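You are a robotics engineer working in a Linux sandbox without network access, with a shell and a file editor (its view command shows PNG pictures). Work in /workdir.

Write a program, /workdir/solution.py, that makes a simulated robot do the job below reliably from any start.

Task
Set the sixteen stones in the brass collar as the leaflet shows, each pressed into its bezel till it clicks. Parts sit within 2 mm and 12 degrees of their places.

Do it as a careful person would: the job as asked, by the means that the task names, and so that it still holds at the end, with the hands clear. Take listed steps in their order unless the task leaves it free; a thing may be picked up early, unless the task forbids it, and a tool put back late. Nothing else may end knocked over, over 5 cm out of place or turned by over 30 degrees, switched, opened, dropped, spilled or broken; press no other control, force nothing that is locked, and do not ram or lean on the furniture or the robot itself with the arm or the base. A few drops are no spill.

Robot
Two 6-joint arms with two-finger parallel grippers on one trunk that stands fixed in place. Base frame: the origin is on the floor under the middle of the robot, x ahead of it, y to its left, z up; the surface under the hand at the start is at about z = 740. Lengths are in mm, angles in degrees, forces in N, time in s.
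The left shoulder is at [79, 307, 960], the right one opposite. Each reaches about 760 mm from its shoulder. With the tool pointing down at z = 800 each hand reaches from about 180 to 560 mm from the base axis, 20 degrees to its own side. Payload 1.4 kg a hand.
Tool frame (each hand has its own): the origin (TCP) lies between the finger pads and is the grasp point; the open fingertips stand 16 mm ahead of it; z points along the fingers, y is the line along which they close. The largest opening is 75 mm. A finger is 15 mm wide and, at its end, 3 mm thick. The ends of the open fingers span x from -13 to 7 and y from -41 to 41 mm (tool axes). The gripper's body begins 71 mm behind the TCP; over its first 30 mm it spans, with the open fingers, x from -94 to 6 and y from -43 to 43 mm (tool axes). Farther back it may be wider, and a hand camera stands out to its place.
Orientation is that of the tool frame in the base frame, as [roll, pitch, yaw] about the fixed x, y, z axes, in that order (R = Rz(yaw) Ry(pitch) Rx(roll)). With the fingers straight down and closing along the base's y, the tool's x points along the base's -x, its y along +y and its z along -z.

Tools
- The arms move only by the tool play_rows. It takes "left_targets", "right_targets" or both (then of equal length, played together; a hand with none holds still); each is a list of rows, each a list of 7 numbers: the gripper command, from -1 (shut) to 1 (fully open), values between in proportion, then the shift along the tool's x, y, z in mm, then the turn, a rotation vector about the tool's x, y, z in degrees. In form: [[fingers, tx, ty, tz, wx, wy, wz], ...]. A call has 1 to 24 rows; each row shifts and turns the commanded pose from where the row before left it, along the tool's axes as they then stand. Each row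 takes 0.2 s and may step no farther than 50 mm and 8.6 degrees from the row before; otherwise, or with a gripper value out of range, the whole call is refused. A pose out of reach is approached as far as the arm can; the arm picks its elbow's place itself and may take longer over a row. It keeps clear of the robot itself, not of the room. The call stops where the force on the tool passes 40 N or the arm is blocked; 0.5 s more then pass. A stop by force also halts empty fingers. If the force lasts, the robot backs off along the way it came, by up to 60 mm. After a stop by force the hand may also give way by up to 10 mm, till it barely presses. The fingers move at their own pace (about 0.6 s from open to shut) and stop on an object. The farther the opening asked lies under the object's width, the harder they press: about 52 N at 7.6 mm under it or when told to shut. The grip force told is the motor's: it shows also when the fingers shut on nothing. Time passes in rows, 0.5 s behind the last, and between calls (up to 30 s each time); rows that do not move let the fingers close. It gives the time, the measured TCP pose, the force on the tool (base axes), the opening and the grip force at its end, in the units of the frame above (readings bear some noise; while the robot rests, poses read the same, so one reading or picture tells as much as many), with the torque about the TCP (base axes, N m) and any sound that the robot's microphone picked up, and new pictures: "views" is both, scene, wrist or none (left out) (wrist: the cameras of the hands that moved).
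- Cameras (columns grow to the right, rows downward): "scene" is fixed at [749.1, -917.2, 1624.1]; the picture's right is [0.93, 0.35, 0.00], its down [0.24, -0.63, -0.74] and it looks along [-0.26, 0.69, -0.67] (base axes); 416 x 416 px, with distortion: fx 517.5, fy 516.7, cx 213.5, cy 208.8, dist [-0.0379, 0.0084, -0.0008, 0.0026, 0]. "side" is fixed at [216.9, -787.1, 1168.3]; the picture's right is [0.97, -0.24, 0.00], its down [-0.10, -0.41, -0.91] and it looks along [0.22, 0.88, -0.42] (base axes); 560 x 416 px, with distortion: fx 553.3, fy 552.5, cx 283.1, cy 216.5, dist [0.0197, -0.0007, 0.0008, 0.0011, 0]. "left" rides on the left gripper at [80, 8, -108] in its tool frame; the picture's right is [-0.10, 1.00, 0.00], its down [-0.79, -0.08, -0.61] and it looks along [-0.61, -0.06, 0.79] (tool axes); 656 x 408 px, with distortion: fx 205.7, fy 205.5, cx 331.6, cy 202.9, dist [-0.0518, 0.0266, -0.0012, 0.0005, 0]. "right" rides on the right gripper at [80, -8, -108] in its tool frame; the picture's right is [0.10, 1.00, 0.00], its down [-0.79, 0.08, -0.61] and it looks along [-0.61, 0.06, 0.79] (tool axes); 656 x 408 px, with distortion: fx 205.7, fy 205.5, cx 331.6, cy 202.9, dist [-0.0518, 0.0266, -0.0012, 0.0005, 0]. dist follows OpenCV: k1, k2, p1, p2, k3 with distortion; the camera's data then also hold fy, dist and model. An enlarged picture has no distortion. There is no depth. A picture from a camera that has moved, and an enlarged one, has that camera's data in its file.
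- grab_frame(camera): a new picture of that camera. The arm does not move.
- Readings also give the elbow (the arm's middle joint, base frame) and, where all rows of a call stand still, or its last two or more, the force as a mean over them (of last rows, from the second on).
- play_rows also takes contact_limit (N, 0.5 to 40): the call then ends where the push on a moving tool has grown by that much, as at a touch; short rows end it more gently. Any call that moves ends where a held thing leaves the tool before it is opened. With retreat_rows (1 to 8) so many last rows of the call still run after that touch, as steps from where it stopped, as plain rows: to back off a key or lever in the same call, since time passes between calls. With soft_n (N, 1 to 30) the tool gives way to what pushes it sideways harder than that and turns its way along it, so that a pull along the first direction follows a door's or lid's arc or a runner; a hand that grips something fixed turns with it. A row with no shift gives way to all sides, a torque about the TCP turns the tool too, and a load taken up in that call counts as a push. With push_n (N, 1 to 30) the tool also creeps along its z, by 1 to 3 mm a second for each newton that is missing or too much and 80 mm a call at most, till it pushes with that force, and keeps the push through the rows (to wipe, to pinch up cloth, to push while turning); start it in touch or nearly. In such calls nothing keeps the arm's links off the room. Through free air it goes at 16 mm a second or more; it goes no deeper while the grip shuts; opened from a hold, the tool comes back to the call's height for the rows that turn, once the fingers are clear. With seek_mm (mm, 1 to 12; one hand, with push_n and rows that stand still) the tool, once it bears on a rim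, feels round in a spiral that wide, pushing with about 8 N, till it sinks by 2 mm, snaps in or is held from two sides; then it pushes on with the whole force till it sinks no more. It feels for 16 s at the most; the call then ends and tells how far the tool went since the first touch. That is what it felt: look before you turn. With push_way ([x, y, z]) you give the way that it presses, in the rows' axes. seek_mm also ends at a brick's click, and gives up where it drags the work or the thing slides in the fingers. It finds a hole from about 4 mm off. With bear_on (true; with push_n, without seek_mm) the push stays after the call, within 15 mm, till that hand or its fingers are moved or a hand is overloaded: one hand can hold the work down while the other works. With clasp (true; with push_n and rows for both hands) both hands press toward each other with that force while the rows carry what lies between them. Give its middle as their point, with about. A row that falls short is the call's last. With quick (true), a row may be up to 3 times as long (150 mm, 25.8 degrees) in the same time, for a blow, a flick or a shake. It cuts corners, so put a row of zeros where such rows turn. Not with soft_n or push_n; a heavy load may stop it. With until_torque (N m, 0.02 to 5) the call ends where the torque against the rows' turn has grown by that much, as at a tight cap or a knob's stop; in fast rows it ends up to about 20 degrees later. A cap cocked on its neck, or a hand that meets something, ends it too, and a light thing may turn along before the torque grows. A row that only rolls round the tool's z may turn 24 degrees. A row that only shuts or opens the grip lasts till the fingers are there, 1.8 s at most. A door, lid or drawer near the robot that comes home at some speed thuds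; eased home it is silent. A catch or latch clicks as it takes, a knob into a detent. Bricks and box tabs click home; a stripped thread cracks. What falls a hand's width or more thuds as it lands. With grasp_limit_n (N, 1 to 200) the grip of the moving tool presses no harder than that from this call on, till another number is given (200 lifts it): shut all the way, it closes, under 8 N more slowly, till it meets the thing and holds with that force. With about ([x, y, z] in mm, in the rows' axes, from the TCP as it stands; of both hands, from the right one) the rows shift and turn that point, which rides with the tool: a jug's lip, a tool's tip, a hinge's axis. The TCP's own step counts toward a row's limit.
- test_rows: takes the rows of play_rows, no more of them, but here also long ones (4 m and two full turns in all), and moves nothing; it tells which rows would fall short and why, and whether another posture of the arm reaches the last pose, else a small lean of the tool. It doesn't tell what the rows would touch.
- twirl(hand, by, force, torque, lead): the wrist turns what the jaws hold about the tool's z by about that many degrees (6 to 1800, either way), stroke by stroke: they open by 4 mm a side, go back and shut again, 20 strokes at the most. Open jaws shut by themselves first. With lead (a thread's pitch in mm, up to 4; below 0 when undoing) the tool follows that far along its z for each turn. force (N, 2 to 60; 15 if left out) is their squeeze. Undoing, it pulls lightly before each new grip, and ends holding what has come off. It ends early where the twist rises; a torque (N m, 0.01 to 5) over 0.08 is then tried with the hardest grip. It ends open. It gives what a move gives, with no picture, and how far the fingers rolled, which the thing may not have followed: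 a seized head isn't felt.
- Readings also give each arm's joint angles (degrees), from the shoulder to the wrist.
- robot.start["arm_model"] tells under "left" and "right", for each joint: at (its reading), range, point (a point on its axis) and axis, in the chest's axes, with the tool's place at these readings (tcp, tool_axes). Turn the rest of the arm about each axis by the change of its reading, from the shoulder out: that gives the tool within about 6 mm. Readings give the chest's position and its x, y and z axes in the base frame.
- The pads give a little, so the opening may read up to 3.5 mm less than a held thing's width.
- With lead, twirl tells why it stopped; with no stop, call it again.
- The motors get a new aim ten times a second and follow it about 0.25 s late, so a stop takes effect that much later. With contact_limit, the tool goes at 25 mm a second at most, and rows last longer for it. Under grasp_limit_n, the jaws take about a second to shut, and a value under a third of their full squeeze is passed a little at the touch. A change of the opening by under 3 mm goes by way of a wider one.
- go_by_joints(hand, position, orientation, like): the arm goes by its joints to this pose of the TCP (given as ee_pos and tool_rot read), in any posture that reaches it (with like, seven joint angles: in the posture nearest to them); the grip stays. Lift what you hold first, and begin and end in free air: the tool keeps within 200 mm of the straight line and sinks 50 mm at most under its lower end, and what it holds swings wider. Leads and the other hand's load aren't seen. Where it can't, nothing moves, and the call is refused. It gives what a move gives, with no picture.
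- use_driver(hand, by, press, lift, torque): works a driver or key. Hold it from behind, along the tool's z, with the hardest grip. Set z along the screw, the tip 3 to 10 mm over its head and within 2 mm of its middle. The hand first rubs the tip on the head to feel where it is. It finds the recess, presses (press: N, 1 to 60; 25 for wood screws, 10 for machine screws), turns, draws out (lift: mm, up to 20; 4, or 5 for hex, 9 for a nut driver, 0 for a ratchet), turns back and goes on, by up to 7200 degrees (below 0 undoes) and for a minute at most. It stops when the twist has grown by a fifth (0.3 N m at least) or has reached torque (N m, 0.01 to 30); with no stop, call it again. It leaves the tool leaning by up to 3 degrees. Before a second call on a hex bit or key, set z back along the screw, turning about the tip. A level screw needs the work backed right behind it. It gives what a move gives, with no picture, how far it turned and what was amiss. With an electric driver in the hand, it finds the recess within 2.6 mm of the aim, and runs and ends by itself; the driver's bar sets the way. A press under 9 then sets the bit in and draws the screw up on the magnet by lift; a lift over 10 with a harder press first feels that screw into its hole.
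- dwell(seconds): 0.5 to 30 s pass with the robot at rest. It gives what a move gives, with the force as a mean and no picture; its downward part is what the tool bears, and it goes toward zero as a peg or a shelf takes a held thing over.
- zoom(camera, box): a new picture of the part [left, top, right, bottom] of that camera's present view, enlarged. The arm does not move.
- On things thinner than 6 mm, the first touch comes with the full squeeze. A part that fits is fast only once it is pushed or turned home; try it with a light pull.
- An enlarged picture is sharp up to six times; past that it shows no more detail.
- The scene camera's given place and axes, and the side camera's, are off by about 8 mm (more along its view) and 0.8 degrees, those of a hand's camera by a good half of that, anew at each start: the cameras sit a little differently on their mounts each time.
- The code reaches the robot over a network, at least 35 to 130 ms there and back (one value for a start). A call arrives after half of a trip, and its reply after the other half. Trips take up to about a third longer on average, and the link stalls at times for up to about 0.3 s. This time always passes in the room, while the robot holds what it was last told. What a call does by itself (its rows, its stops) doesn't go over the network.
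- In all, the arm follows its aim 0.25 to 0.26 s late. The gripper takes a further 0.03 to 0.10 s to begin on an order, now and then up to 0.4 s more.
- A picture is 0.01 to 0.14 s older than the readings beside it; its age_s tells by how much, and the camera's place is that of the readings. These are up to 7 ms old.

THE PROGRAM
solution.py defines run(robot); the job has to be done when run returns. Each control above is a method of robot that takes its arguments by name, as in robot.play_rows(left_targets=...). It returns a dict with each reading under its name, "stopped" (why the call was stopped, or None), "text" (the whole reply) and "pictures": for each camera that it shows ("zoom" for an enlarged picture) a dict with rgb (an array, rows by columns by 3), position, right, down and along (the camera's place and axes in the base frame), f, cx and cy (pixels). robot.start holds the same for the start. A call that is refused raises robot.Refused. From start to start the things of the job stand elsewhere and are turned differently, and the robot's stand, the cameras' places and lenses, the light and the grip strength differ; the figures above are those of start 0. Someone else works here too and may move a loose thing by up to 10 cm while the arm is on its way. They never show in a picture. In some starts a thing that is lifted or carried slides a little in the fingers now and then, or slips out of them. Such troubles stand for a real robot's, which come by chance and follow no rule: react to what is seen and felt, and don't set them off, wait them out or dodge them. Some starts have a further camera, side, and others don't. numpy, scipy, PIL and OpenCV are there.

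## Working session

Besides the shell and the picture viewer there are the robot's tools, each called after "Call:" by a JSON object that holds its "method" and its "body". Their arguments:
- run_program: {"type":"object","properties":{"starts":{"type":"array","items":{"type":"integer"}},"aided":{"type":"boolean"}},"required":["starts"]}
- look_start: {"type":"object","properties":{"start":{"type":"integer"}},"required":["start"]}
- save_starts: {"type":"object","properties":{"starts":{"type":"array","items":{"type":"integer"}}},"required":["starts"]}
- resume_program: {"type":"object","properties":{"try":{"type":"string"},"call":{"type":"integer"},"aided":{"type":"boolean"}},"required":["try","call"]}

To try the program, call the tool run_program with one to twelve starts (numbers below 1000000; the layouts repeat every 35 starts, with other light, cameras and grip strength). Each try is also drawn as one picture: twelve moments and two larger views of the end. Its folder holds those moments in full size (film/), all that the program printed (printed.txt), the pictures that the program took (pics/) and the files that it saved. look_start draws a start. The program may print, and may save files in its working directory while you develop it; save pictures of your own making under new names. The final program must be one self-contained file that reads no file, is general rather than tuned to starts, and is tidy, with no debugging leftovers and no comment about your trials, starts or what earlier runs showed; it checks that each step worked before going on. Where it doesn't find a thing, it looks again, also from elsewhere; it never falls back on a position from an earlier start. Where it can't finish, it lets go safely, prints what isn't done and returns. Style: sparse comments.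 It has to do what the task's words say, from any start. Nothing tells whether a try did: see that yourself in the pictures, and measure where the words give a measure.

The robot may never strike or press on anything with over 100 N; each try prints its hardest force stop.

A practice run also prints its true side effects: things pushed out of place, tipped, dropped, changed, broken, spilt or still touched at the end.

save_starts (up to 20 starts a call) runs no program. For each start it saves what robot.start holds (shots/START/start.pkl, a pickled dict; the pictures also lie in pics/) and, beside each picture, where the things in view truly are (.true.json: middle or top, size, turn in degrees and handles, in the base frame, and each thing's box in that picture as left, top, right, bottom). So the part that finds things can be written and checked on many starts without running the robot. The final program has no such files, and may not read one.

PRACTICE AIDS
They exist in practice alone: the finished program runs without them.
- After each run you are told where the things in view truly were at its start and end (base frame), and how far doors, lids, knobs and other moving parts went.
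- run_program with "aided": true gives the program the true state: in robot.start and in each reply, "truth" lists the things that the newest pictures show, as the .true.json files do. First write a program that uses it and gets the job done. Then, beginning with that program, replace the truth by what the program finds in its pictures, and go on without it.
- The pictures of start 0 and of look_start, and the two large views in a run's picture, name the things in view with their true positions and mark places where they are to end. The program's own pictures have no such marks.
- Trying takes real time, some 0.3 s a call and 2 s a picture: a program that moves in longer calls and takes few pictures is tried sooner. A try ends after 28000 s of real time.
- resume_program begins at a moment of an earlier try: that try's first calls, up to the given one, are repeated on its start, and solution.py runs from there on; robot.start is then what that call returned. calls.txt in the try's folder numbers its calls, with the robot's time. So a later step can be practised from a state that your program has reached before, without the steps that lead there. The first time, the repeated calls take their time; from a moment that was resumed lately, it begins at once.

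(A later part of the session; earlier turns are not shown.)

View /workdir/runs/047_start219/film.png

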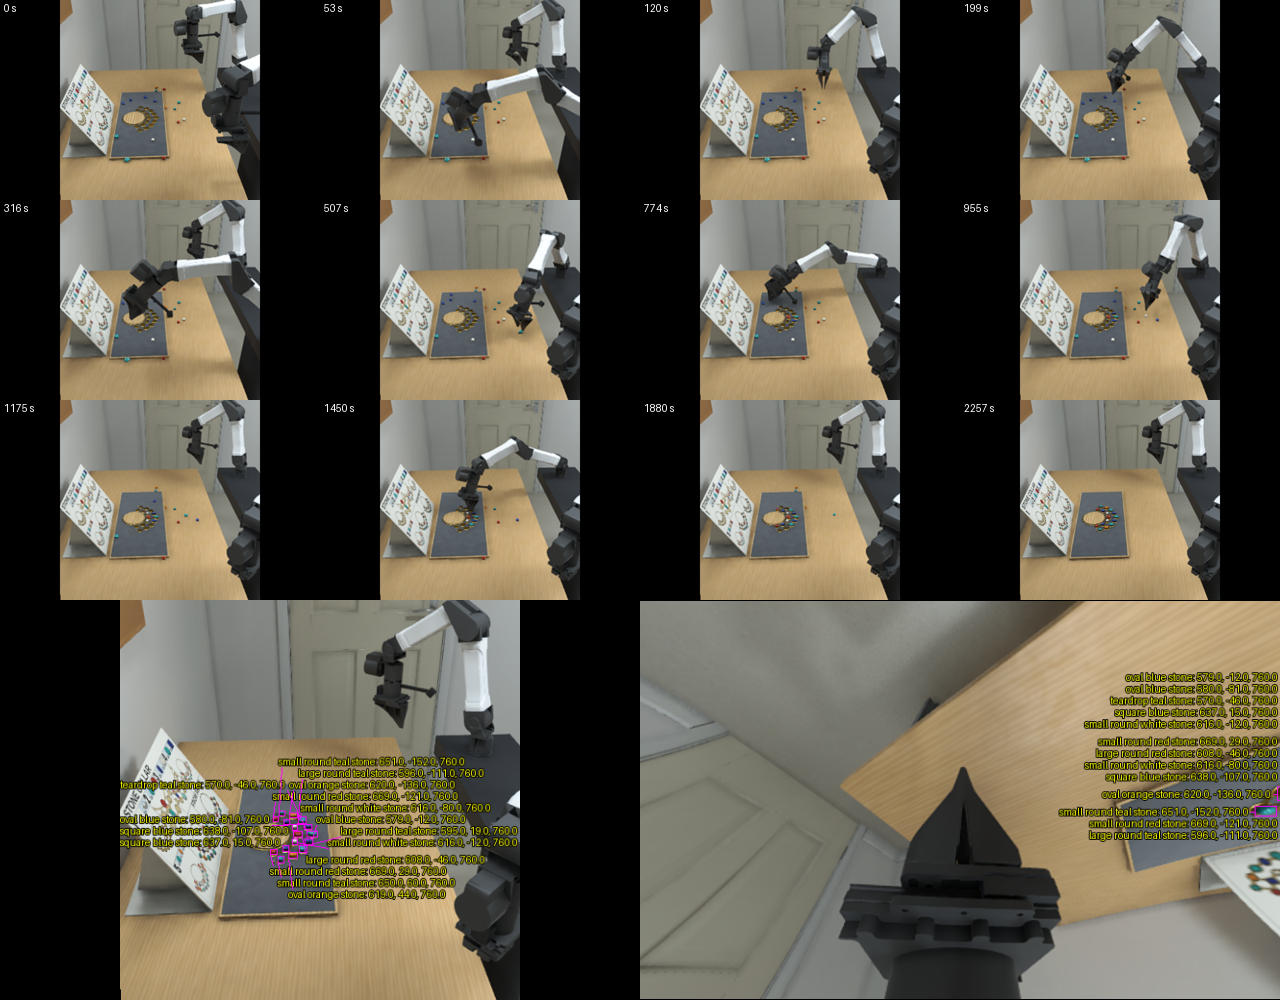

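Call:
{"method": "run_program", "body": {"starts": [208,209,210,211,212,213,215,216,217,218,220,221], "aided": false}}

```text
start 208: the program ran to its end; ended at 1502 s after 970 calls; force stops 0; side effects: none; picture: runs/048_start208/film.png
truly, at the start (base frame, mm): small round red stone middle [371.0, 334.0, 746.0], turned -119.0 degrees; square blue stone middle [427.0, -135.0, 758.0], turned -72.0 degrees; small round white stone middle [400.0, 99.0, 746.0], turned 125.0 degrees; large round red stone middle [400.0, -207.0, 746.0], turned -172.0 degrees; small round white stone middle [594.0, 358.0, 746.0], turned -178.0 degrees; square blue stone middle [632.0, -159.0, 758.0], turned 149.0 degrees; small round red stone middle [347.0, 305.0, 746.0], turned 5.0 degrees; small round teal stone middle [629.0, 419.0, 746.0], turned -129.0 degrees; oval orange stone middle [504.0, 328.0, 758.0], turned -60.0 degrees; large round teal stone middle [380.0, 52.0, 746.0], turned -151.0 degrees; oval blue stone middle [635.0, -292.0, 746.0], turned -105.0 degrees; teardrop teal stone middle [348.0, 373.0, 746.0], turned 160.0 degrees; oval blue stone middle [286.0, -214.0, 746.0], turned 42.0 degrees; large round teal stone middle [500.0, 216.0, 758.0], turned 14.0 degrees; oval orange stone middle [570.0, 210.0, 758.0], turned 25.0 degrees; small round teal stone middle [505.0, -244.0, 746.0], turned -137.0 degrees
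truly, at the end (base frame, mm): small round red stone middle [569.0, 130.0, 760.0], turned 169.0 degrees; square blue stone middle [538.0, 116.0, 760.0], turned -89.0 degrees; small round white stone middle [516.0, 89.0, 760.0], turned 125.0 degrees; large round red stone middle [508.0, 55.0, 760.0], turned 174.0 degrees; small round white stone middle [516.0, 21.0, 760.0], turned 121.0 degrees; square blue stone middle [538.0, -6.0, 760.0], turned 180.0 degrees; small round red stone middle [569.0, -20.0, 760.0], turned -79.0 degrees; small round teal stone middle [551.0, 161.0, 760.0], turned 179.0 degrees; oval orange stone middle [520.0, 145.0, 760.0], turned -90.0 degrees; large round teal stone middle [495.0, -10.0, 760.0], turned -162.0 degrees; oval blue stone middle [479.0, 89.0, 760.0], turned -88.0 degrees; teardrop teal stone middle [470.0, 55.0, 760.0], turned -92.0 degrees; oval blue stone middle [479.0, 21.0, 760.0], turned 89.0 degrees; large round teal stone middle [495.0, 120.0, 760.0], turned -44.0 degrees; oval orange stone middle [520.0, -35.0, 760.0], turned 90.0 degrees; small round teal stone middle [551.0, -50.0, 760.0], turned 1.0 degrees
All sixteen stones have clicked into their bezels.

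start 209: the program ran to its end; ended at 1434 s after 938 calls; force stops 0; side effects: none; picture: runs/048_start209/film.png
truly, at the start (base frame, mm): small round red stone middle [496.0, 348.0, 758.0], turned -177.0 degrees; square blue stone middle [638.0, -59.0, 758.0], turned -38.0 degrees; small round white stone middle [426.0, 260.0, 758.0], turned 177.0 degrees; large round red stone middle [386.0, 208.0, 746.0], turned -49.0 degrees; small round white stone middle [508.0, 463.0, 746.0], turned -160.0 degrees; square blue stone middle [482.0, -124.0, 758.0], turned -76.0 degrees; small round red stone middle [391.0, 124.0, 747.0], turned -126.0 degrees; small round teal stone middle [605.0, 297.0, 758.0], turned -146.0 degrees; oval orange stone middle [611.0, 361.0, 758.0], turned -103.0 degrees; large round teal stone middle [541.0, -80.0, 758.0], turned -163.0 degrees; oval blue stone middle [439.0, -4.0, 758.0], turned 33.0 degrees; teardrop teal stone middle [380.0, 6.0, 746.0], turned -95.0 degrees; oval blue stone middle [284.0, -97.0, 746.0], turned 41.0 degrees; large round teal stone middle [473.0, 391.0, 758.0], turned 4.0 degrees; oval orange stone middle [381.0, -119.0, 746.0], turned 35.0 degrees; small round teal stone middle [486.0, -163.0, 746.0], turned 75.0 degrees
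truly, at the end (base frame, mm): small round red stone middle [569.0, 231.0, 760.0], turned 80.0 degrees; square blue stone middle [538.0, 95.0, 760.0], turned 89.0 degrees; small round white stone middle [516.0, 122.0, 760.0], turned -160.0 degrees; large round red stone middle [508.0, 156.0, 760.0], turned -34.0 degrees; small round white stone middle [516.0, 189.0, 760.0], turned 111.0 degrees; square blue stone middle [538.0, 216.0, 760.0], turned -91.0 degrees; small round red stone middle [569.0, 80.0, 760.0], turned -75.0 degrees; small round teal stone middle [551.0, 261.0, 760.0], turned 174.0 degrees; oval orange stone middle [520.0, 66.0, 760.0], turned -90.0 degrees; large round teal stone middle [495.0, 90.0, 760.0], turned -153.0 degrees; oval blue stone middle [480.0, 190.0, 760.0], turned 89.0 degrees; teardrop teal stone middle [470.0, 156.0, 760.0], turned -91.0 degrees; oval blue stone middle [479.0, 121.0, 760.0], turned 90.0 degrees; large round teal stone middle [495.0, 221.0, 760.0], turned -44.0 degrees; oval orange stone middle [520.0, 245.0, 760.0], turned 88.0 degrees; small round teal stone middle [551.0, 50.0, 760.0], turned 171.0 degrees
All sixteen stones have clicked into their bezels.

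start 210: the program ran to its end; ended at 1511 s after 957 calls; force stops 0; side effects: none; picture: runs/048_start210/film.png
truly, at the start (base frame, mm): small round red stone middle [421.0, 13.0, 758.0], turned 63.0 degrees; square blue stone middle [355.0, -68.0, 746.0], turned 75.0 degrees; small round white stone middle [605.0, 203.0, 758.0], turned -115.0 degrees; large round red stone middle [349.0, 38.0, 746.0], turned -17.0 degrees; small round white stone middle [587.0, 310.0, 746.0], turned -14.0 degrees; square blue stone middle [427.0, -249.0, 758.0], turned -64.0 degrees; small round red stone middle [427.0, 63.0, 758.0], turned 106.0 degrees; small round teal stone middle [445.0, 162.0, 758.0], turned -143.0 degrees; oval orange stone middle [374.0, 309.0, 746.0], turned -115.0 degrees; large round teal stone middle [368.0, -202.0, 746.0], turned 43.0 degrees; oval blue stone middle [641.0, -264.0, 758.0], turned 10.0 degrees; teardrop teal stone middle [492.0, 286.0, 758.0], turned -89.0 degrees; oval blue stone middle [466.0, -343.0, 746.0], turned -30.0 degrees; large round teal stone middle [540.0, 307.0, 746.0], turned -95.0 degrees; oval orange stone middle [600.0, -200.0, 758.0], turned 159.0 degrees; small round teal stone middle [523.0, -342.0, 746.0], turned -74.0 degrees
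truly, at the end (base frame, mm): small round red stone middle [569.0, 80.0, 760.0], turned 69.0 degrees; square blue stone middle [537.0, 65.0, 760.0], turned 89.0 degrees; small round white stone middle [515.0, -29.0, 760.0], turned -108.0 degrees; large round red stone middle [508.0, 4.0, 760.0], turned -62.0 degrees; small round white stone middle [515.0, 38.0, 760.0], turned -112.0 degrees; square blue stone middle [537.0, -56.0, 760.0], turned -90.0 degrees; small round red stone middle [569.0, -71.0, 760.0], turned 97.0 degrees; small round teal stone middle [550.0, 110.0, 760.0], turned -162.0 degrees; oval orange stone middle [519.0, 94.0, 760.0], turned -88.0 degrees; large round teal stone middle [495.0, -61.0, 760.0], turned 74.0 degrees; oval blue stone middle [479.0, -30.0, 760.0], turned 91.0 degrees; teardrop teal stone middle [470.0, 4.0, 760.0], turned -91.0 degrees; oval blue stone middle [479.0, 39.0, 760.0], turned -90.0 degrees; large round teal stone middle [495.0, 70.0, 760.0], turned 146.0 degrees; oval orange stone middle [519.0, -85.0, 760.0], turned 88.0 degrees; small round teal stone middle [550.0, -101.0, 760.0], turned -14.0 degrees
All sixteen stones have clicked into their bezels.

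start 211: the program ran to its end; ended at 1704 s after 1088 calls; force stops 0; side effects: none; picture: runs/048_start211/film.png
truly, at the start (base frame, mm): small round red stone middle [466.0, 492.0, 746.0], turned 71.0 degrees; square blue stone middle [402.0, 67.0, 746.0], turned 8.0 degrees; small round white stone middle [353.0, 435.0, 746.0], turned 25.0 degrees; large round red stone middle [532.0, -60.0, 758.0], turned 6.0 degrees; small round white stone middle [507.0, 508.0, 746.0], turned 58.0 degrees; square blue stone middle [308.0, 35.0, 746.0], turned 28.0 degrees; small round red stone middle [628.0, 351.0, 758.0], turned 34.0 degrees; small round teal stone middle [626.0, 408.0, 758.0], turned 110.0 degrees; oval orange stone middle [574.0, 354.0, 758.0], turned 41.0 degrees; large round teal stone middle [513.0, -124.0, 758.0], turned 13.0 degrees; oval blue stone middle [605.0, -29.0, 758.0], turned -88.0 degrees; teardrop teal stone middle [392.0, 409.0, 746.0], turned -177.0 degrees; oval blue stone middle [411.0, -175.0, 746.0], turned -84.0 degrees; large round teal stone middle [365.0, 367.0, 746.0], turned 168.0 degrees; oval orange stone middle [441.0, -60.0, 758.0], turned 57.0 degrees; small round teal stone middle [713.0, -153.0, 746.0], turned -22.0 degrees
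truly, at the end (base frame, mm): small round red stone middle [569.0, 230.0, 760.0], turned -139.0 degrees; square blue stone middle [538.0, 94.0, 760.0], turned 88.0 degrees; small round white stone middle [516.0, 121.0, 760.0], turned -81.0 degrees; large round red stone middle [508.0, 155.0, 760.0], turned 35.0 degrees; small round white stone middle [516.0, 189.0, 760.0], turned -78.0 degrees; square blue stone middle [538.0, 216.0, 760.0], turned 90.0 degrees; small round red stone middle [569.0, 80.0, 760.0], turned 81.0 degrees; small round teal stone middle [551.0, 261.0, 760.0], turned 52.0 degrees; oval orange stone middle [520.0, 65.0, 760.0], turned 88.0 degrees; large round teal stone middle [495.0, 90.0, 760.0], turned -172.0 degrees; oval blue stone middle [479.0, 121.0, 760.0], turned -94.0 degrees; teardrop teal stone middle [470.0, 155.0, 760.0], turned -91.0 degrees; oval blue stone middle [479.0, 189.0, 760.0], turned -93.0 degrees; large round teal stone middle [495.0, 220.0, 760.0], turned 31.0 degrees; oval orange stone middle [520.0, 245.0, 760.0], turned 90.0 degrees; small round teal stone middle [551.0, 49.0, 760.0], turned 81.0 degrees
All sixteen stones have clicked into their bezels.

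start 212: the program ran to its end; ended at 1380 s after 940 calls; force stops 0; side effects: none; picture: runs/048_start212/film.png
truly, at the start (base frame, mm): small round red stone middle [374.0, -67.0, 746.0], turned 148.0 degrees; square blue stone middle [468.0, -174.0, 758.0], turned 125.0 degrees; small round white stone middle [433.0, 325.0, 746.0], turned -13.0 degrees; large round red stone middle [487.0, -248.0, 758.0], turned 177.0 degrees; small round white stone middle [600.0, 185.0, 758.0], turned -11.0 degrees; square blue stone middle [336.0, -157.0, 746.0], turned -58.0 degrees; small round red stone middle [298.0, -37.0, 746.0], turned 102.0 degrees; small round teal stone middle [290.0, 239.0, 746.0], turned 154.0 degrees; oval orange stone middle [378.0, 24.0, 746.0], turned -26.0 degrees; large round teal stone middle [439.0, -268.0, 758.0], turned 82.0 degrees; oval blue stone middle [529.0, -185.0, 758.0], turned 108.0 degrees; teardrop teal stone middle [451.0, 268.0, 758.0], turned -18.0 degrees; oval blue stone middle [424.0, -139.0, 758.0], turned -137.0 degrees; large round teal stone middle [634.0, 275.0, 758.0], turned 8.0 degrees; oval orange stone middle [315.0, 35.0, 746.0], turned 57.0 degrees; small round teal stone middle [311.0, -100.0, 746.0], turned -122.0 degrees
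truly, at the end (base frame, mm): small round red stone middle [569.0, 81.0, 760.0], turned 140.0 degrees; square blue stone middle [538.0, -55.0, 760.0], turned 178.0 degrees; small round white stone middle [516.0, 39.0, 760.0], turned -38.0 degrees; large round red stone middle [508.0, 6.0, 760.0], turned -179.0 degrees; small round white stone middle [516.0, -28.0, 760.0], turned 0.0 degrees; square blue stone middle [538.0, 66.0, 760.0], turned 0.0 degrees; small round red stone middle [569.0, -70.0, 760.0], turned 98.0 degrees; small round teal stone middle [551.0, -100.0, 760.0], turned 111.0 degrees; oval orange stone middle [520.0, 96.0, 760.0], turned 89.0 degrees; large round teal stone middle [496.0, -60.0, 760.0], turned 112.0 degrees; oval blue stone middle [480.0, 40.0, 760.0], turned 88.0 degrees; teardrop teal stone middle [470.0, 6.0, 760.0], turned -89.0 degrees; oval blue stone middle [480.0, -29.0, 760.0], turned -90.0 degrees; large round teal stone middle [495.0, 71.0, 760.0], turned -19.0 degrees; oval orange stone middle [520.0, -84.0, 760.0], turned -88.0 degrees; small round teal stone middle [551.0, 111.0, 760.0], turned -106.0 degrees
All sixteen stones have clicked into their bezels.

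start 213: the program ran to its end; ended at 1396 s after 886 calls; force stops 0; side effects: none; picture: runs/048_start213/film.png
truly, at the start (base frame, mm): small round red stone middle [612.0, 330.0, 758.0], turned -123.0 degrees; square blue stone middle [587.0, -311.0, 746.0], turned 71.0 degrees; small round white stone middle [313.0, 159.0, 746.0], turned 74.0 degrees; large round red stone middle [403.0, -226.0, 746.0], turned 142.0 degrees; small round white stone middle [427.0, 163.0, 758.0], turned 31.0 degrees; square blue stone middle [340.0, -89.0, 746.0], turned 103.0 degrees; small round red stone middle [544.0, 352.0, 747.0], turned 0.0 degrees; small round teal stone middle [401.0, 242.0, 746.0], turned 55.0 degrees; oval orange stone middle [322.0, 266.0, 746.0], turned 180.0 degrees; large round teal stone middle [367.0, 72.0, 746.0], turned 24.0 degrees; oval blue stone middle [409.0, -65.0, 747.0], turned 110.0 degrees; teardrop teal stone middle [560.0, 252.0, 758.0], turned -170.0 degrees; oval blue stone middle [544.0, -98.0, 758.0], turned 143.0 degrees; large round teal stone middle [474.0, 294.0, 758.0], turned 165.0 degrees; oval orange stone middle [444.0, -181.0, 758.0], turned -23.0 degrees; small round teal stone middle [644.0, -126.0, 758.0], turned 40.0 degrees
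truly, at the end (base frame, mm): small round red stone middle [569.0, 130.0, 760.0], turned 174.0 degrees; square blue stone middle [538.0, -6.0, 760.0], turned 90.0 degrees; small round white stone middle [516.0, 89.0, 760.0], turned 80.0 degrees; large round red stone middle [508.0, 55.0, 760.0], turned 122.0 degrees; small round white stone middle [516.0, 21.0, 760.0], turned -9.0 degrees; square blue stone middle [538.0, 116.0, 760.0], turned 91.0 degrees; small round red stone middle [569.0, -20.0, 760.0], turned 180.0 degrees; small round teal stone middle [551.0, 160.0, 760.0], turned -9.0 degrees; oval orange stone middle [520.0, 145.0, 760.0], turned 88.0 degrees; large round teal stone middle [495.0, 120.0, 760.0], turned 22.0 degrees; oval blue stone middle [480.0, 21.0, 760.0], turned 90.0 degrees; teardrop teal stone middle [470.0, 55.0, 760.0], turned -91.0 degrees; oval blue stone middle [480.0, 89.0, 760.0], turned 89.0 degrees; large round teal stone middle [495.0, -10.0, 760.0], turned 180.0 degrees; oval orange stone middle [520.0, -35.0, 760.0], turned -89.0 degrees; small round teal stone middle [551.0, -51.0, 760.0], turned 63.0 degrees
All sixteen stones have clicked into their bezels.

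start 215: the program ran to its end; ended at 1498 s after 972 calls; force stops 0; side effects: none; picture: runs/048_start215/film.png
truly, at the start (base frame, mm): small round red stone middle [628.0, 156.0, 758.0], turned 94.0 degrees; square blue stone middle [595.0, -388.0, 746.0], turned 120.0 degrees; small round white stone middle [512.0, 261.0, 746.0], turned -99.0 degrees; large round red stone middle [489.0, -391.0, 746.0], turned -57.0 degrees; small round white stone middle [309.0, 156.0, 746.0], turned -141.0 degrees; square blue stone middle [616.0, -311.0, 758.0], turned 120.0 degrees; small round red stone middle [487.0, 204.0, 758.0], turned 63.0 degrees; small round teal stone middle [405.0, 153.0, 746.0], turned 124.0 degrees; oval orange stone middle [591.0, 120.0, 758.0], turned 28.0 degrees; large round teal stone middle [354.0, -208.0, 746.0], turned -141.0 degrees; oval blue stone middle [648.0, -283.0, 758.0], turned 11.0 degrees; teardrop teal stone middle [607.0, 231.0, 758.0], turned -81.0 degrees; oval blue stone middle [333.0, -361.0, 746.0], turned 154.0 degrees; large round teal stone middle [440.0, 242.0, 758.0], turned -64.0 degrees; oval orange stone middle [471.0, -330.0, 758.0], turned 152.0 degrees; small round teal stone middle [563.0, -322.0, 758.0], turned -100.0 degrees
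truly, at the end (base frame, mm): small round red stone middle [569.0, -120.0, 760.0], turned 67.0 degrees; square blue stone middle [538.0, 16.0, 760.0], turned -178.0 degrees; small round white stone middle [516.0, -79.0, 760.0], turned -27.0 degrees; large round red stone middle [508.0, -45.0, 760.0], turned -57.0 degrees; small round white stone middle [516.0, -11.0, 760.0], turned -98.0 degrees; square blue stone middle [538.0, -106.0, 760.0], turned 175.0 degrees; small round red stone middle [569.0, 30.0, 760.0], turned 39.0 degrees; small round teal stone middle [551.0, 61.0, 760.0], turned 81.0 degrees; oval orange stone middle [520.0, 45.0, 760.0], turned 93.0 degrees; large round teal stone middle [495.0, 20.0, 760.0], turned 174.0 degrees; oval blue stone middle [480.0, -79.0, 760.0], turned 90.0 degrees; teardrop teal stone middle [470.0, -45.0, 760.0], turned -89.0 degrees; oval blue stone middle [480.0, -11.0, 760.0], turned 91.0 degrees; large round teal stone middle [495.0, -110.0, 760.0], turned -155.0 degrees; oval orange stone middle [520.0, -135.0, 760.0], turned 89.0 degrees; small round teal stone middle [551.0, -150.0, 760.0], turned -53.0 degrees
All sixteen stones have clicked into their bezels.

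start 216: the program ran to its end; ended at 1546 s after 935 calls; force stops 0; side effects: none; picture: runs/048_start216/film.png
truly, at the start (base frame, mm): small round red stone middle [350.0, 200.0, 746.0], turned 96.0 degrees; square blue stone middle [407.0, -9.0, 746.0], turned -171.0 degrees; small round white stone middle [478.0, 344.0, 758.0], turned -14.0 degrees; large round red stone middle [646.0, -199.0, 758.0], turned 20.0 degrees; small round white stone middle [362.0, 90.0, 746.0], turned 89.0 degrees; square blue stone middle [534.0, -249.0, 746.0], turned 118.0 degrees; small round red stone middle [378.0, -105.0, 746.0], turned -77.0 degrees; small round teal stone middle [630.0, 357.0, 746.0], turned 30.0 degrees; oval orange stone middle [566.0, 332.0, 758.0], turned 144.0 degrees; large round teal stone middle [441.0, -232.0, 758.0], turned -41.0 degrees; oval blue stone middle [384.0, -159.0, 746.0], turned -14.0 degrees; teardrop teal stone middle [440.0, 344.0, 758.0], turned -21.0 degrees; oval blue stone middle [483.0, -306.0, 746.0], turned 26.0 degrees; large round teal stone middle [633.0, 249.0, 758.0], turned 40.0 degrees; oval orange stone middle [631.0, -145.0, 758.0], turned 29.0 degrees; small round teal stone middle [495.0, -177.0, 758.0], turned -95.0 degrees
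truly, at the end (base frame, mm): small round red stone middle [569.0, -20.0, 760.0], turned 82.0 degrees; square blue stone middle [538.0, 116.0, 760.0], turned 180.0 degrees; small round white stone middle [516.0, 21.0, 760.0], turned -5.0 degrees; large round red stone middle [508.0, 55.0, 760.0], turned -8.0 degrees; small round white stone middle [516.0, 89.0, 760.0], turned 107.0 degrees; square blue stone middle [538.0, -6.0, 760.0], turned 90.0 degrees; small round red stone middle [569.0, 130.0, 760.0], turned -79.0 degrees; small round teal stone middle [551.0, 160.0, 760.0], turned 146.0 degrees; oval orange stone middle [520.0, 145.0, 760.0], turned 90.0 degrees; large round teal stone middle [495.0, -10.0, 760.0], turned -28.0 degrees; oval blue stone middle [480.0, 89.0, 760.0], turned 90.0 degrees; teardrop teal stone middle [470.0, 55.0, 760.0], turned -92.0 degrees; oval blue stone middle [480.0, 21.0, 760.0], turned 88.0 degrees; large round teal stone middle [495.0, 120.0, 760.0], turned 7.0 degrees; oval orange stone middle [520.0, -35.0, 760.0], turned 92.0 degrees; small round teal stone middle [551.0, -51.0, 760.0], turned -67.0 degrees
Trying again with the small white stone: it lies otherwise.
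All sixteen stones have clicked into their bezels.

start 217: the program ran to its end; ended at 1513 s after 971 calls; force stops 0; side effects: none; picture: runs/048_start217/film.png
truly, at the start (base frame, mm): small round red stone middle [653.0, 230.0, 758.0], turned -90.0 degrees; square blue stone middle [401.0, -21.0, 746.0], turned -43.0 degrees; small round white stone middle [411.0, 405.0, 746.0], turned -85.0 degrees; large round red stone middle [578.0, -104.0, 758.0], turned 25.0 degrees; small round white stone middle [401.0, 147.0, 746.0], turned 136.0 degrees; square blue stone middle [538.0, -96.0, 758.0], turned -141.0 degrees; small round red stone middle [565.0, 267.0, 758.0], turned 108.0 degrees; small round teal stone middle [589.0, 384.0, 746.0], turned 161.0 degrees; oval orange stone middle [649.0, 267.0, 758.0], turned -125.0 degrees; large round teal stone middle [488.0, -247.0, 746.0], turned -29.0 degrees; oval blue stone middle [426.0, -234.0, 758.0], turned 116.0 degrees; teardrop teal stone middle [611.0, 345.0, 758.0], turned 68.0 degrees; oval blue stone middle [488.0, -112.0, 758.0], turned -54.0 degrees; large round teal stone middle [471.0, 289.0, 758.0], turned -164.0 degrees; oval orange stone middle [602.0, 226.0, 758.0], turned 144.0 degrees; small round teal stone middle [428.0, 51.0, 758.0], turned 100.0 degrees
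truly, at the end (base frame, mm): small round red stone middle [569.0, -20.0, 760.0], turned -162.0 degrees; square blue stone middle [538.0, 116.0, 760.0], turned -91.0 degrees; small round white stone middle [516.0, 21.0, 760.0], turned -85.0 degrees; large round red stone middle [508.0, 55.0, 760.0], turned -6.0 degrees; small round white stone middle [516.0, 89.0, 760.0], turned 140.0 degrees; square blue stone middle [538.0, -6.0, 760.0], turned -89.0 degrees; small round red stone middle [569.0, 130.0, 760.0], turned 47.0 degrees; small round teal stone middle [551.0, 161.0, 760.0], turned 97.0 degrees; oval orange stone middle [520.0, -35.0, 760.0], turned -95.0 degrees; large round teal stone middle [495.0, -10.0, 760.0], turned 91.0 degrees; oval blue stone middle [480.0, 21.0, 760.0], turned 90.0 degrees; teardrop teal stone middle [470.0, 55.0, 760.0], turned -92.0 degrees; oval blue stone middle [480.0, 89.0, 760.0], turned -91.0 degrees; large round teal stone middle [495.0, 120.0, 760.0], turned 131.0 degrees; oval orange stone middle [520.0, 145.0, 760.0], turned 89.0 degrees; small round teal stone middle [551.0, -51.0, 760.0], turned 93.0 degrees
All sixteen stones have clicked into their bezels.

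start 218: the program ran to its end; ended at 1292 s after 790 calls; force stops 0; side effects: none; picture: runs/048_start218/film.png
truly, at the start (base frame, mm): small round red stone middle [543.0, 444.0, 746.0], turned -131.0 degrees; square blue stone middle [385.0, 204.0, 746.0], turned -99.0 degrees; small round white stone middle [344.0, 362.0, 746.0], turned -165.0 degrees; large round red stone middle [461.0, -118.0, 758.0], turned -127.0 degrees; small round white stone middle [412.0, 407.0, 746.0], turned 139.0 degrees; square blue stone middle [298.0, -99.0, 746.0], turned -167.0 degrees; small round red stone middle [578.0, 246.0, 758.0], turned 56.0 degrees; small round teal stone middle [640.0, 363.0, 758.0], turned 121.0 degrees; oval orange stone middle [380.0, 252.0, 746.0], turned -176.0 degrees; large round teal stone middle [408.0, -169.0, 746.0], turned 100.0 degrees; oval blue stone middle [388.0, 10.0, 746.0], turned -143.0 degrees; teardrop teal stone middle [478.0, 414.0, 746.0], turned -2.0 degrees; oval blue stone middle [608.0, -234.0, 746.0], turned -99.0 degrees; large round teal stone middle [312.0, 143.0, 746.0], turned 68.0 degrees; oval orange stone middle [486.0, -194.0, 751.0], turned -11.0 degrees; small round teal stone middle [546.0, -203.0, 746.0], turned 12.0 degrees
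truly, at the end (base frame, mm): small round red stone middle [569.0, 30.0, 760.0], turned 154.0 degrees; square blue stone middle [538.0, 166.0, 760.0], turned -178.0 degrees; small round white stone middle [516.0, 139.0, 760.0], turned 153.0 degrees; large round red stone middle [508.0, 105.0, 760.0], turned -82.0 degrees; small round white stone middle [516.0, 71.0, 760.0], turned 62.0 degrees; square blue stone middle [538.0, 44.0, 760.0], turned -180.0 degrees; small round red stone middle [569.0, 180.0, 760.0], turned -1.0 degrees; small round teal stone middle [551.0, 211.0, 760.0], turned 67.0 degrees; oval orange stone middle [520.0, 195.0, 760.0], turned 91.0 degrees; large round teal stone middle [495.0, 40.0, 760.0], turned 127.0 degrees; oval blue stone middle [479.0, 139.0, 760.0], turned -90.0 degrees; teardrop teal stone middle [470.0, 105.0, 760.0], turned -91.0 degrees; oval blue stone middle [479.0, 71.0, 760.0], turned -90.0 degrees; large round teal stone middle [495.0, 170.0, 760.0], turned -34.0 degrees; oval orange stone middle [520.0, 15.0, 760.0], turned -90.0 degrees; small round teal stone middle [551.0, -1.0, 760.0], turned 144.0 degrees
Trying again with the large teal stone: it lies otherwise.
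All sixteen stones have clicked into their bezels.

start 220: the program ran to its end; ended at 1427 s after 913 calls; force stops 0; side effects: none; picture: runs/048_start220/film.png
truly, at the start (base frame, mm): small round red stone middle [401.0, 183.0, 746.0], turned 47.0 degrees; square blue stone middle [423.0, 107.0, 758.0], turned 62.0 degrees; small round white stone middle [313.0, 189.0, 746.0], turned -120.0 degrees; large round red stone middle [396.0, -229.0, 746.0], turned -159.0 degrees; small round white stone middle [618.0, 314.0, 758.0], turned 97.0 degrees; square blue stone middle [432.0, -100.0, 758.0], turned -31.0 degrees; small round red stone middle [561.0, 324.0, 758.0], turned -25.0 degrees; small round teal stone middle [616.0, 272.0, 758.0], turned 57.0 degrees; oval orange stone middle [556.0, 289.0, 758.0], turned -64.0 degrees; large round teal stone middle [325.0, 33.0, 746.0], turned 56.0 degrees; oval blue stone middle [571.0, -176.0, 758.0], turned 161.0 degrees; teardrop teal stone middle [463.0, 245.0, 758.0], turned 97.0 degrees; oval blue stone middle [353.0, -147.0, 746.0], turned -80.0 degrees; large round teal stone middle [376.0, -24.0, 746.0], turned -130.0 degrees; oval orange stone middle [591.0, -224.0, 758.0], turned 71.0 degrees; small round teal stone middle [630.0, -95.0, 758.0], turned 144.0 degrees
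truly, at the end (base frame, mm): small round red stone middle [569.0, 130.0, 760.0], turned 1.0 degrees; square blue stone middle [537.0, -6.0, 760.0], turned 90.0 degrees; small round white stone middle [516.0, 89.0, 760.0], turned -91.0 degrees; large round red stone middle [508.0, 55.0, 760.0], turned -159.0 degrees; small round white stone middle [516.0, 21.0, 760.0], turned 97.0 degrees; square blue stone middle [537.0, 116.0, 760.0], turned 0.0 degrees; small round red stone middle [569.0, -20.0, 760.0], turned -106.0 degrees; small round teal stone middle [551.0, 161.0, 760.0], turned 28.0 degrees; oval orange stone middle [520.0, 145.0, 760.0], turned -90.0 degrees; large round teal stone middle [495.0, -10.0, 760.0], turned 42.0 degrees; oval blue stone middle [479.0, 21.0, 760.0], turned 91.0 degrees; teardrop teal stone middle [470.0, 55.0, 760.0], turned -88.0 degrees; oval blue stone middle [479.0, 89.0, 760.0], turned 90.0 degrees; large round teal stone middle [495.0, 120.0, 760.0], turned -113.0 degrees; oval orange stone middle [520.0, -35.0, 760.0], turned 90.0 degrees; small round teal stone middle [551.0, -51.0, 760.0], turned 170.0 degrees
All sixteen stones have clicked into their bezels.

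start 221: the program ran to its end; ended at 1592 s after 1022 calls; force stops 0; side effects: none; picture: runs/048_start221/film.png
truly, at the start (base frame, mm): small round red stone middle [556.0, 250.0, 758.0], turned -32.0 degrees; square blue stone middle [472.0, -211.0, 758.0], turned 167.0 degrees; small round white stone middle [511.0, 335.0, 758.0], turned 74.0 degrees; large round red stone middle [421.0, 107.0, 758.0], turned 19.0 degrees; small round white stone middle [570.0, 368.0, 747.0], turned 25.0 degrees; square blue stone middle [449.0, -121.0, 758.0], turned -122.0 degrees; small round red stone middle [521.0, 437.0, 746.0], turned -59.0 degrees; small round teal stone middle [452.0, 267.0, 758.0], turned -26.0 degrees; oval orange stone middle [600.0, 234.0, 758.0], turned 30.0 degrees; large round teal stone middle [400.0, -6.0, 746.0], turned 175.0 degrees; oval blue stone middle [324.0, -139.0, 746.0], turned -16.0 degrees; teardrop teal stone middle [365.0, 73.0, 746.0], turned -158.0 degrees; oval blue stone middle [574.0, -209.0, 758.0], turned 85.0 degrees; large round teal stone middle [607.0, 302.0, 758.0], turned 35.0 degrees; oval orange stone middle [624.0, -111.0, 758.0], turned -53.0 degrees; small round teal stone middle [275.0, -63.0, 746.0], turned 168.0 degrees
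truly, at the end (base frame, mm): small round red stone middle [569.0, -20.0, 760.0], turned -46.0 degrees; square blue stone middle [538.0, -6.0, 760.0], turned 180.0 degrees; small round white stone middle [516.0, 89.0, 760.0], turned 48.0 degrees; large round red stone middle [508.0, 55.0, 760.0], turned 50.0 degrees; small round white stone middle [516.0, 21.0, 760.0], turned 102.0 degrees; square blue stone middle [538.0, 116.0, 760.0], turned -91.0 degrees; small round red stone middle [569.0, 130.0, 760.0], turned -131.0 degrees; small round teal stone middle [551.0, -51.0, 760.0], turned -67.0 degrees; oval orange stone middle [520.0, 145.0, 760.0], turned 90.0 degrees; large round teal stone middle [495.0, 120.0, 760.0], turned 159.0 degrees; oval blue stone middle [480.0, 89.0, 760.0], turned 89.0 degrees; teardrop teal stone middle [470.0, 55.0, 760.0], turned -90.0 degrees; oval blue stone middle [480.0, 21.0, 760.0], turned 91.0 degrees; large round teal stone middle [495.0, -10.0, 760.0], turned 38.0 degrees; oval orange stone middle [520.0, -35.0, 760.0], turned -90.0 degrees; small round teal stone middle [551.0, 161.0, 760.0], turned -173.0 degrees
Trying again with the small white stone: the fingers do not get round it.
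All sixteen stones have clicked into their bezels.
```

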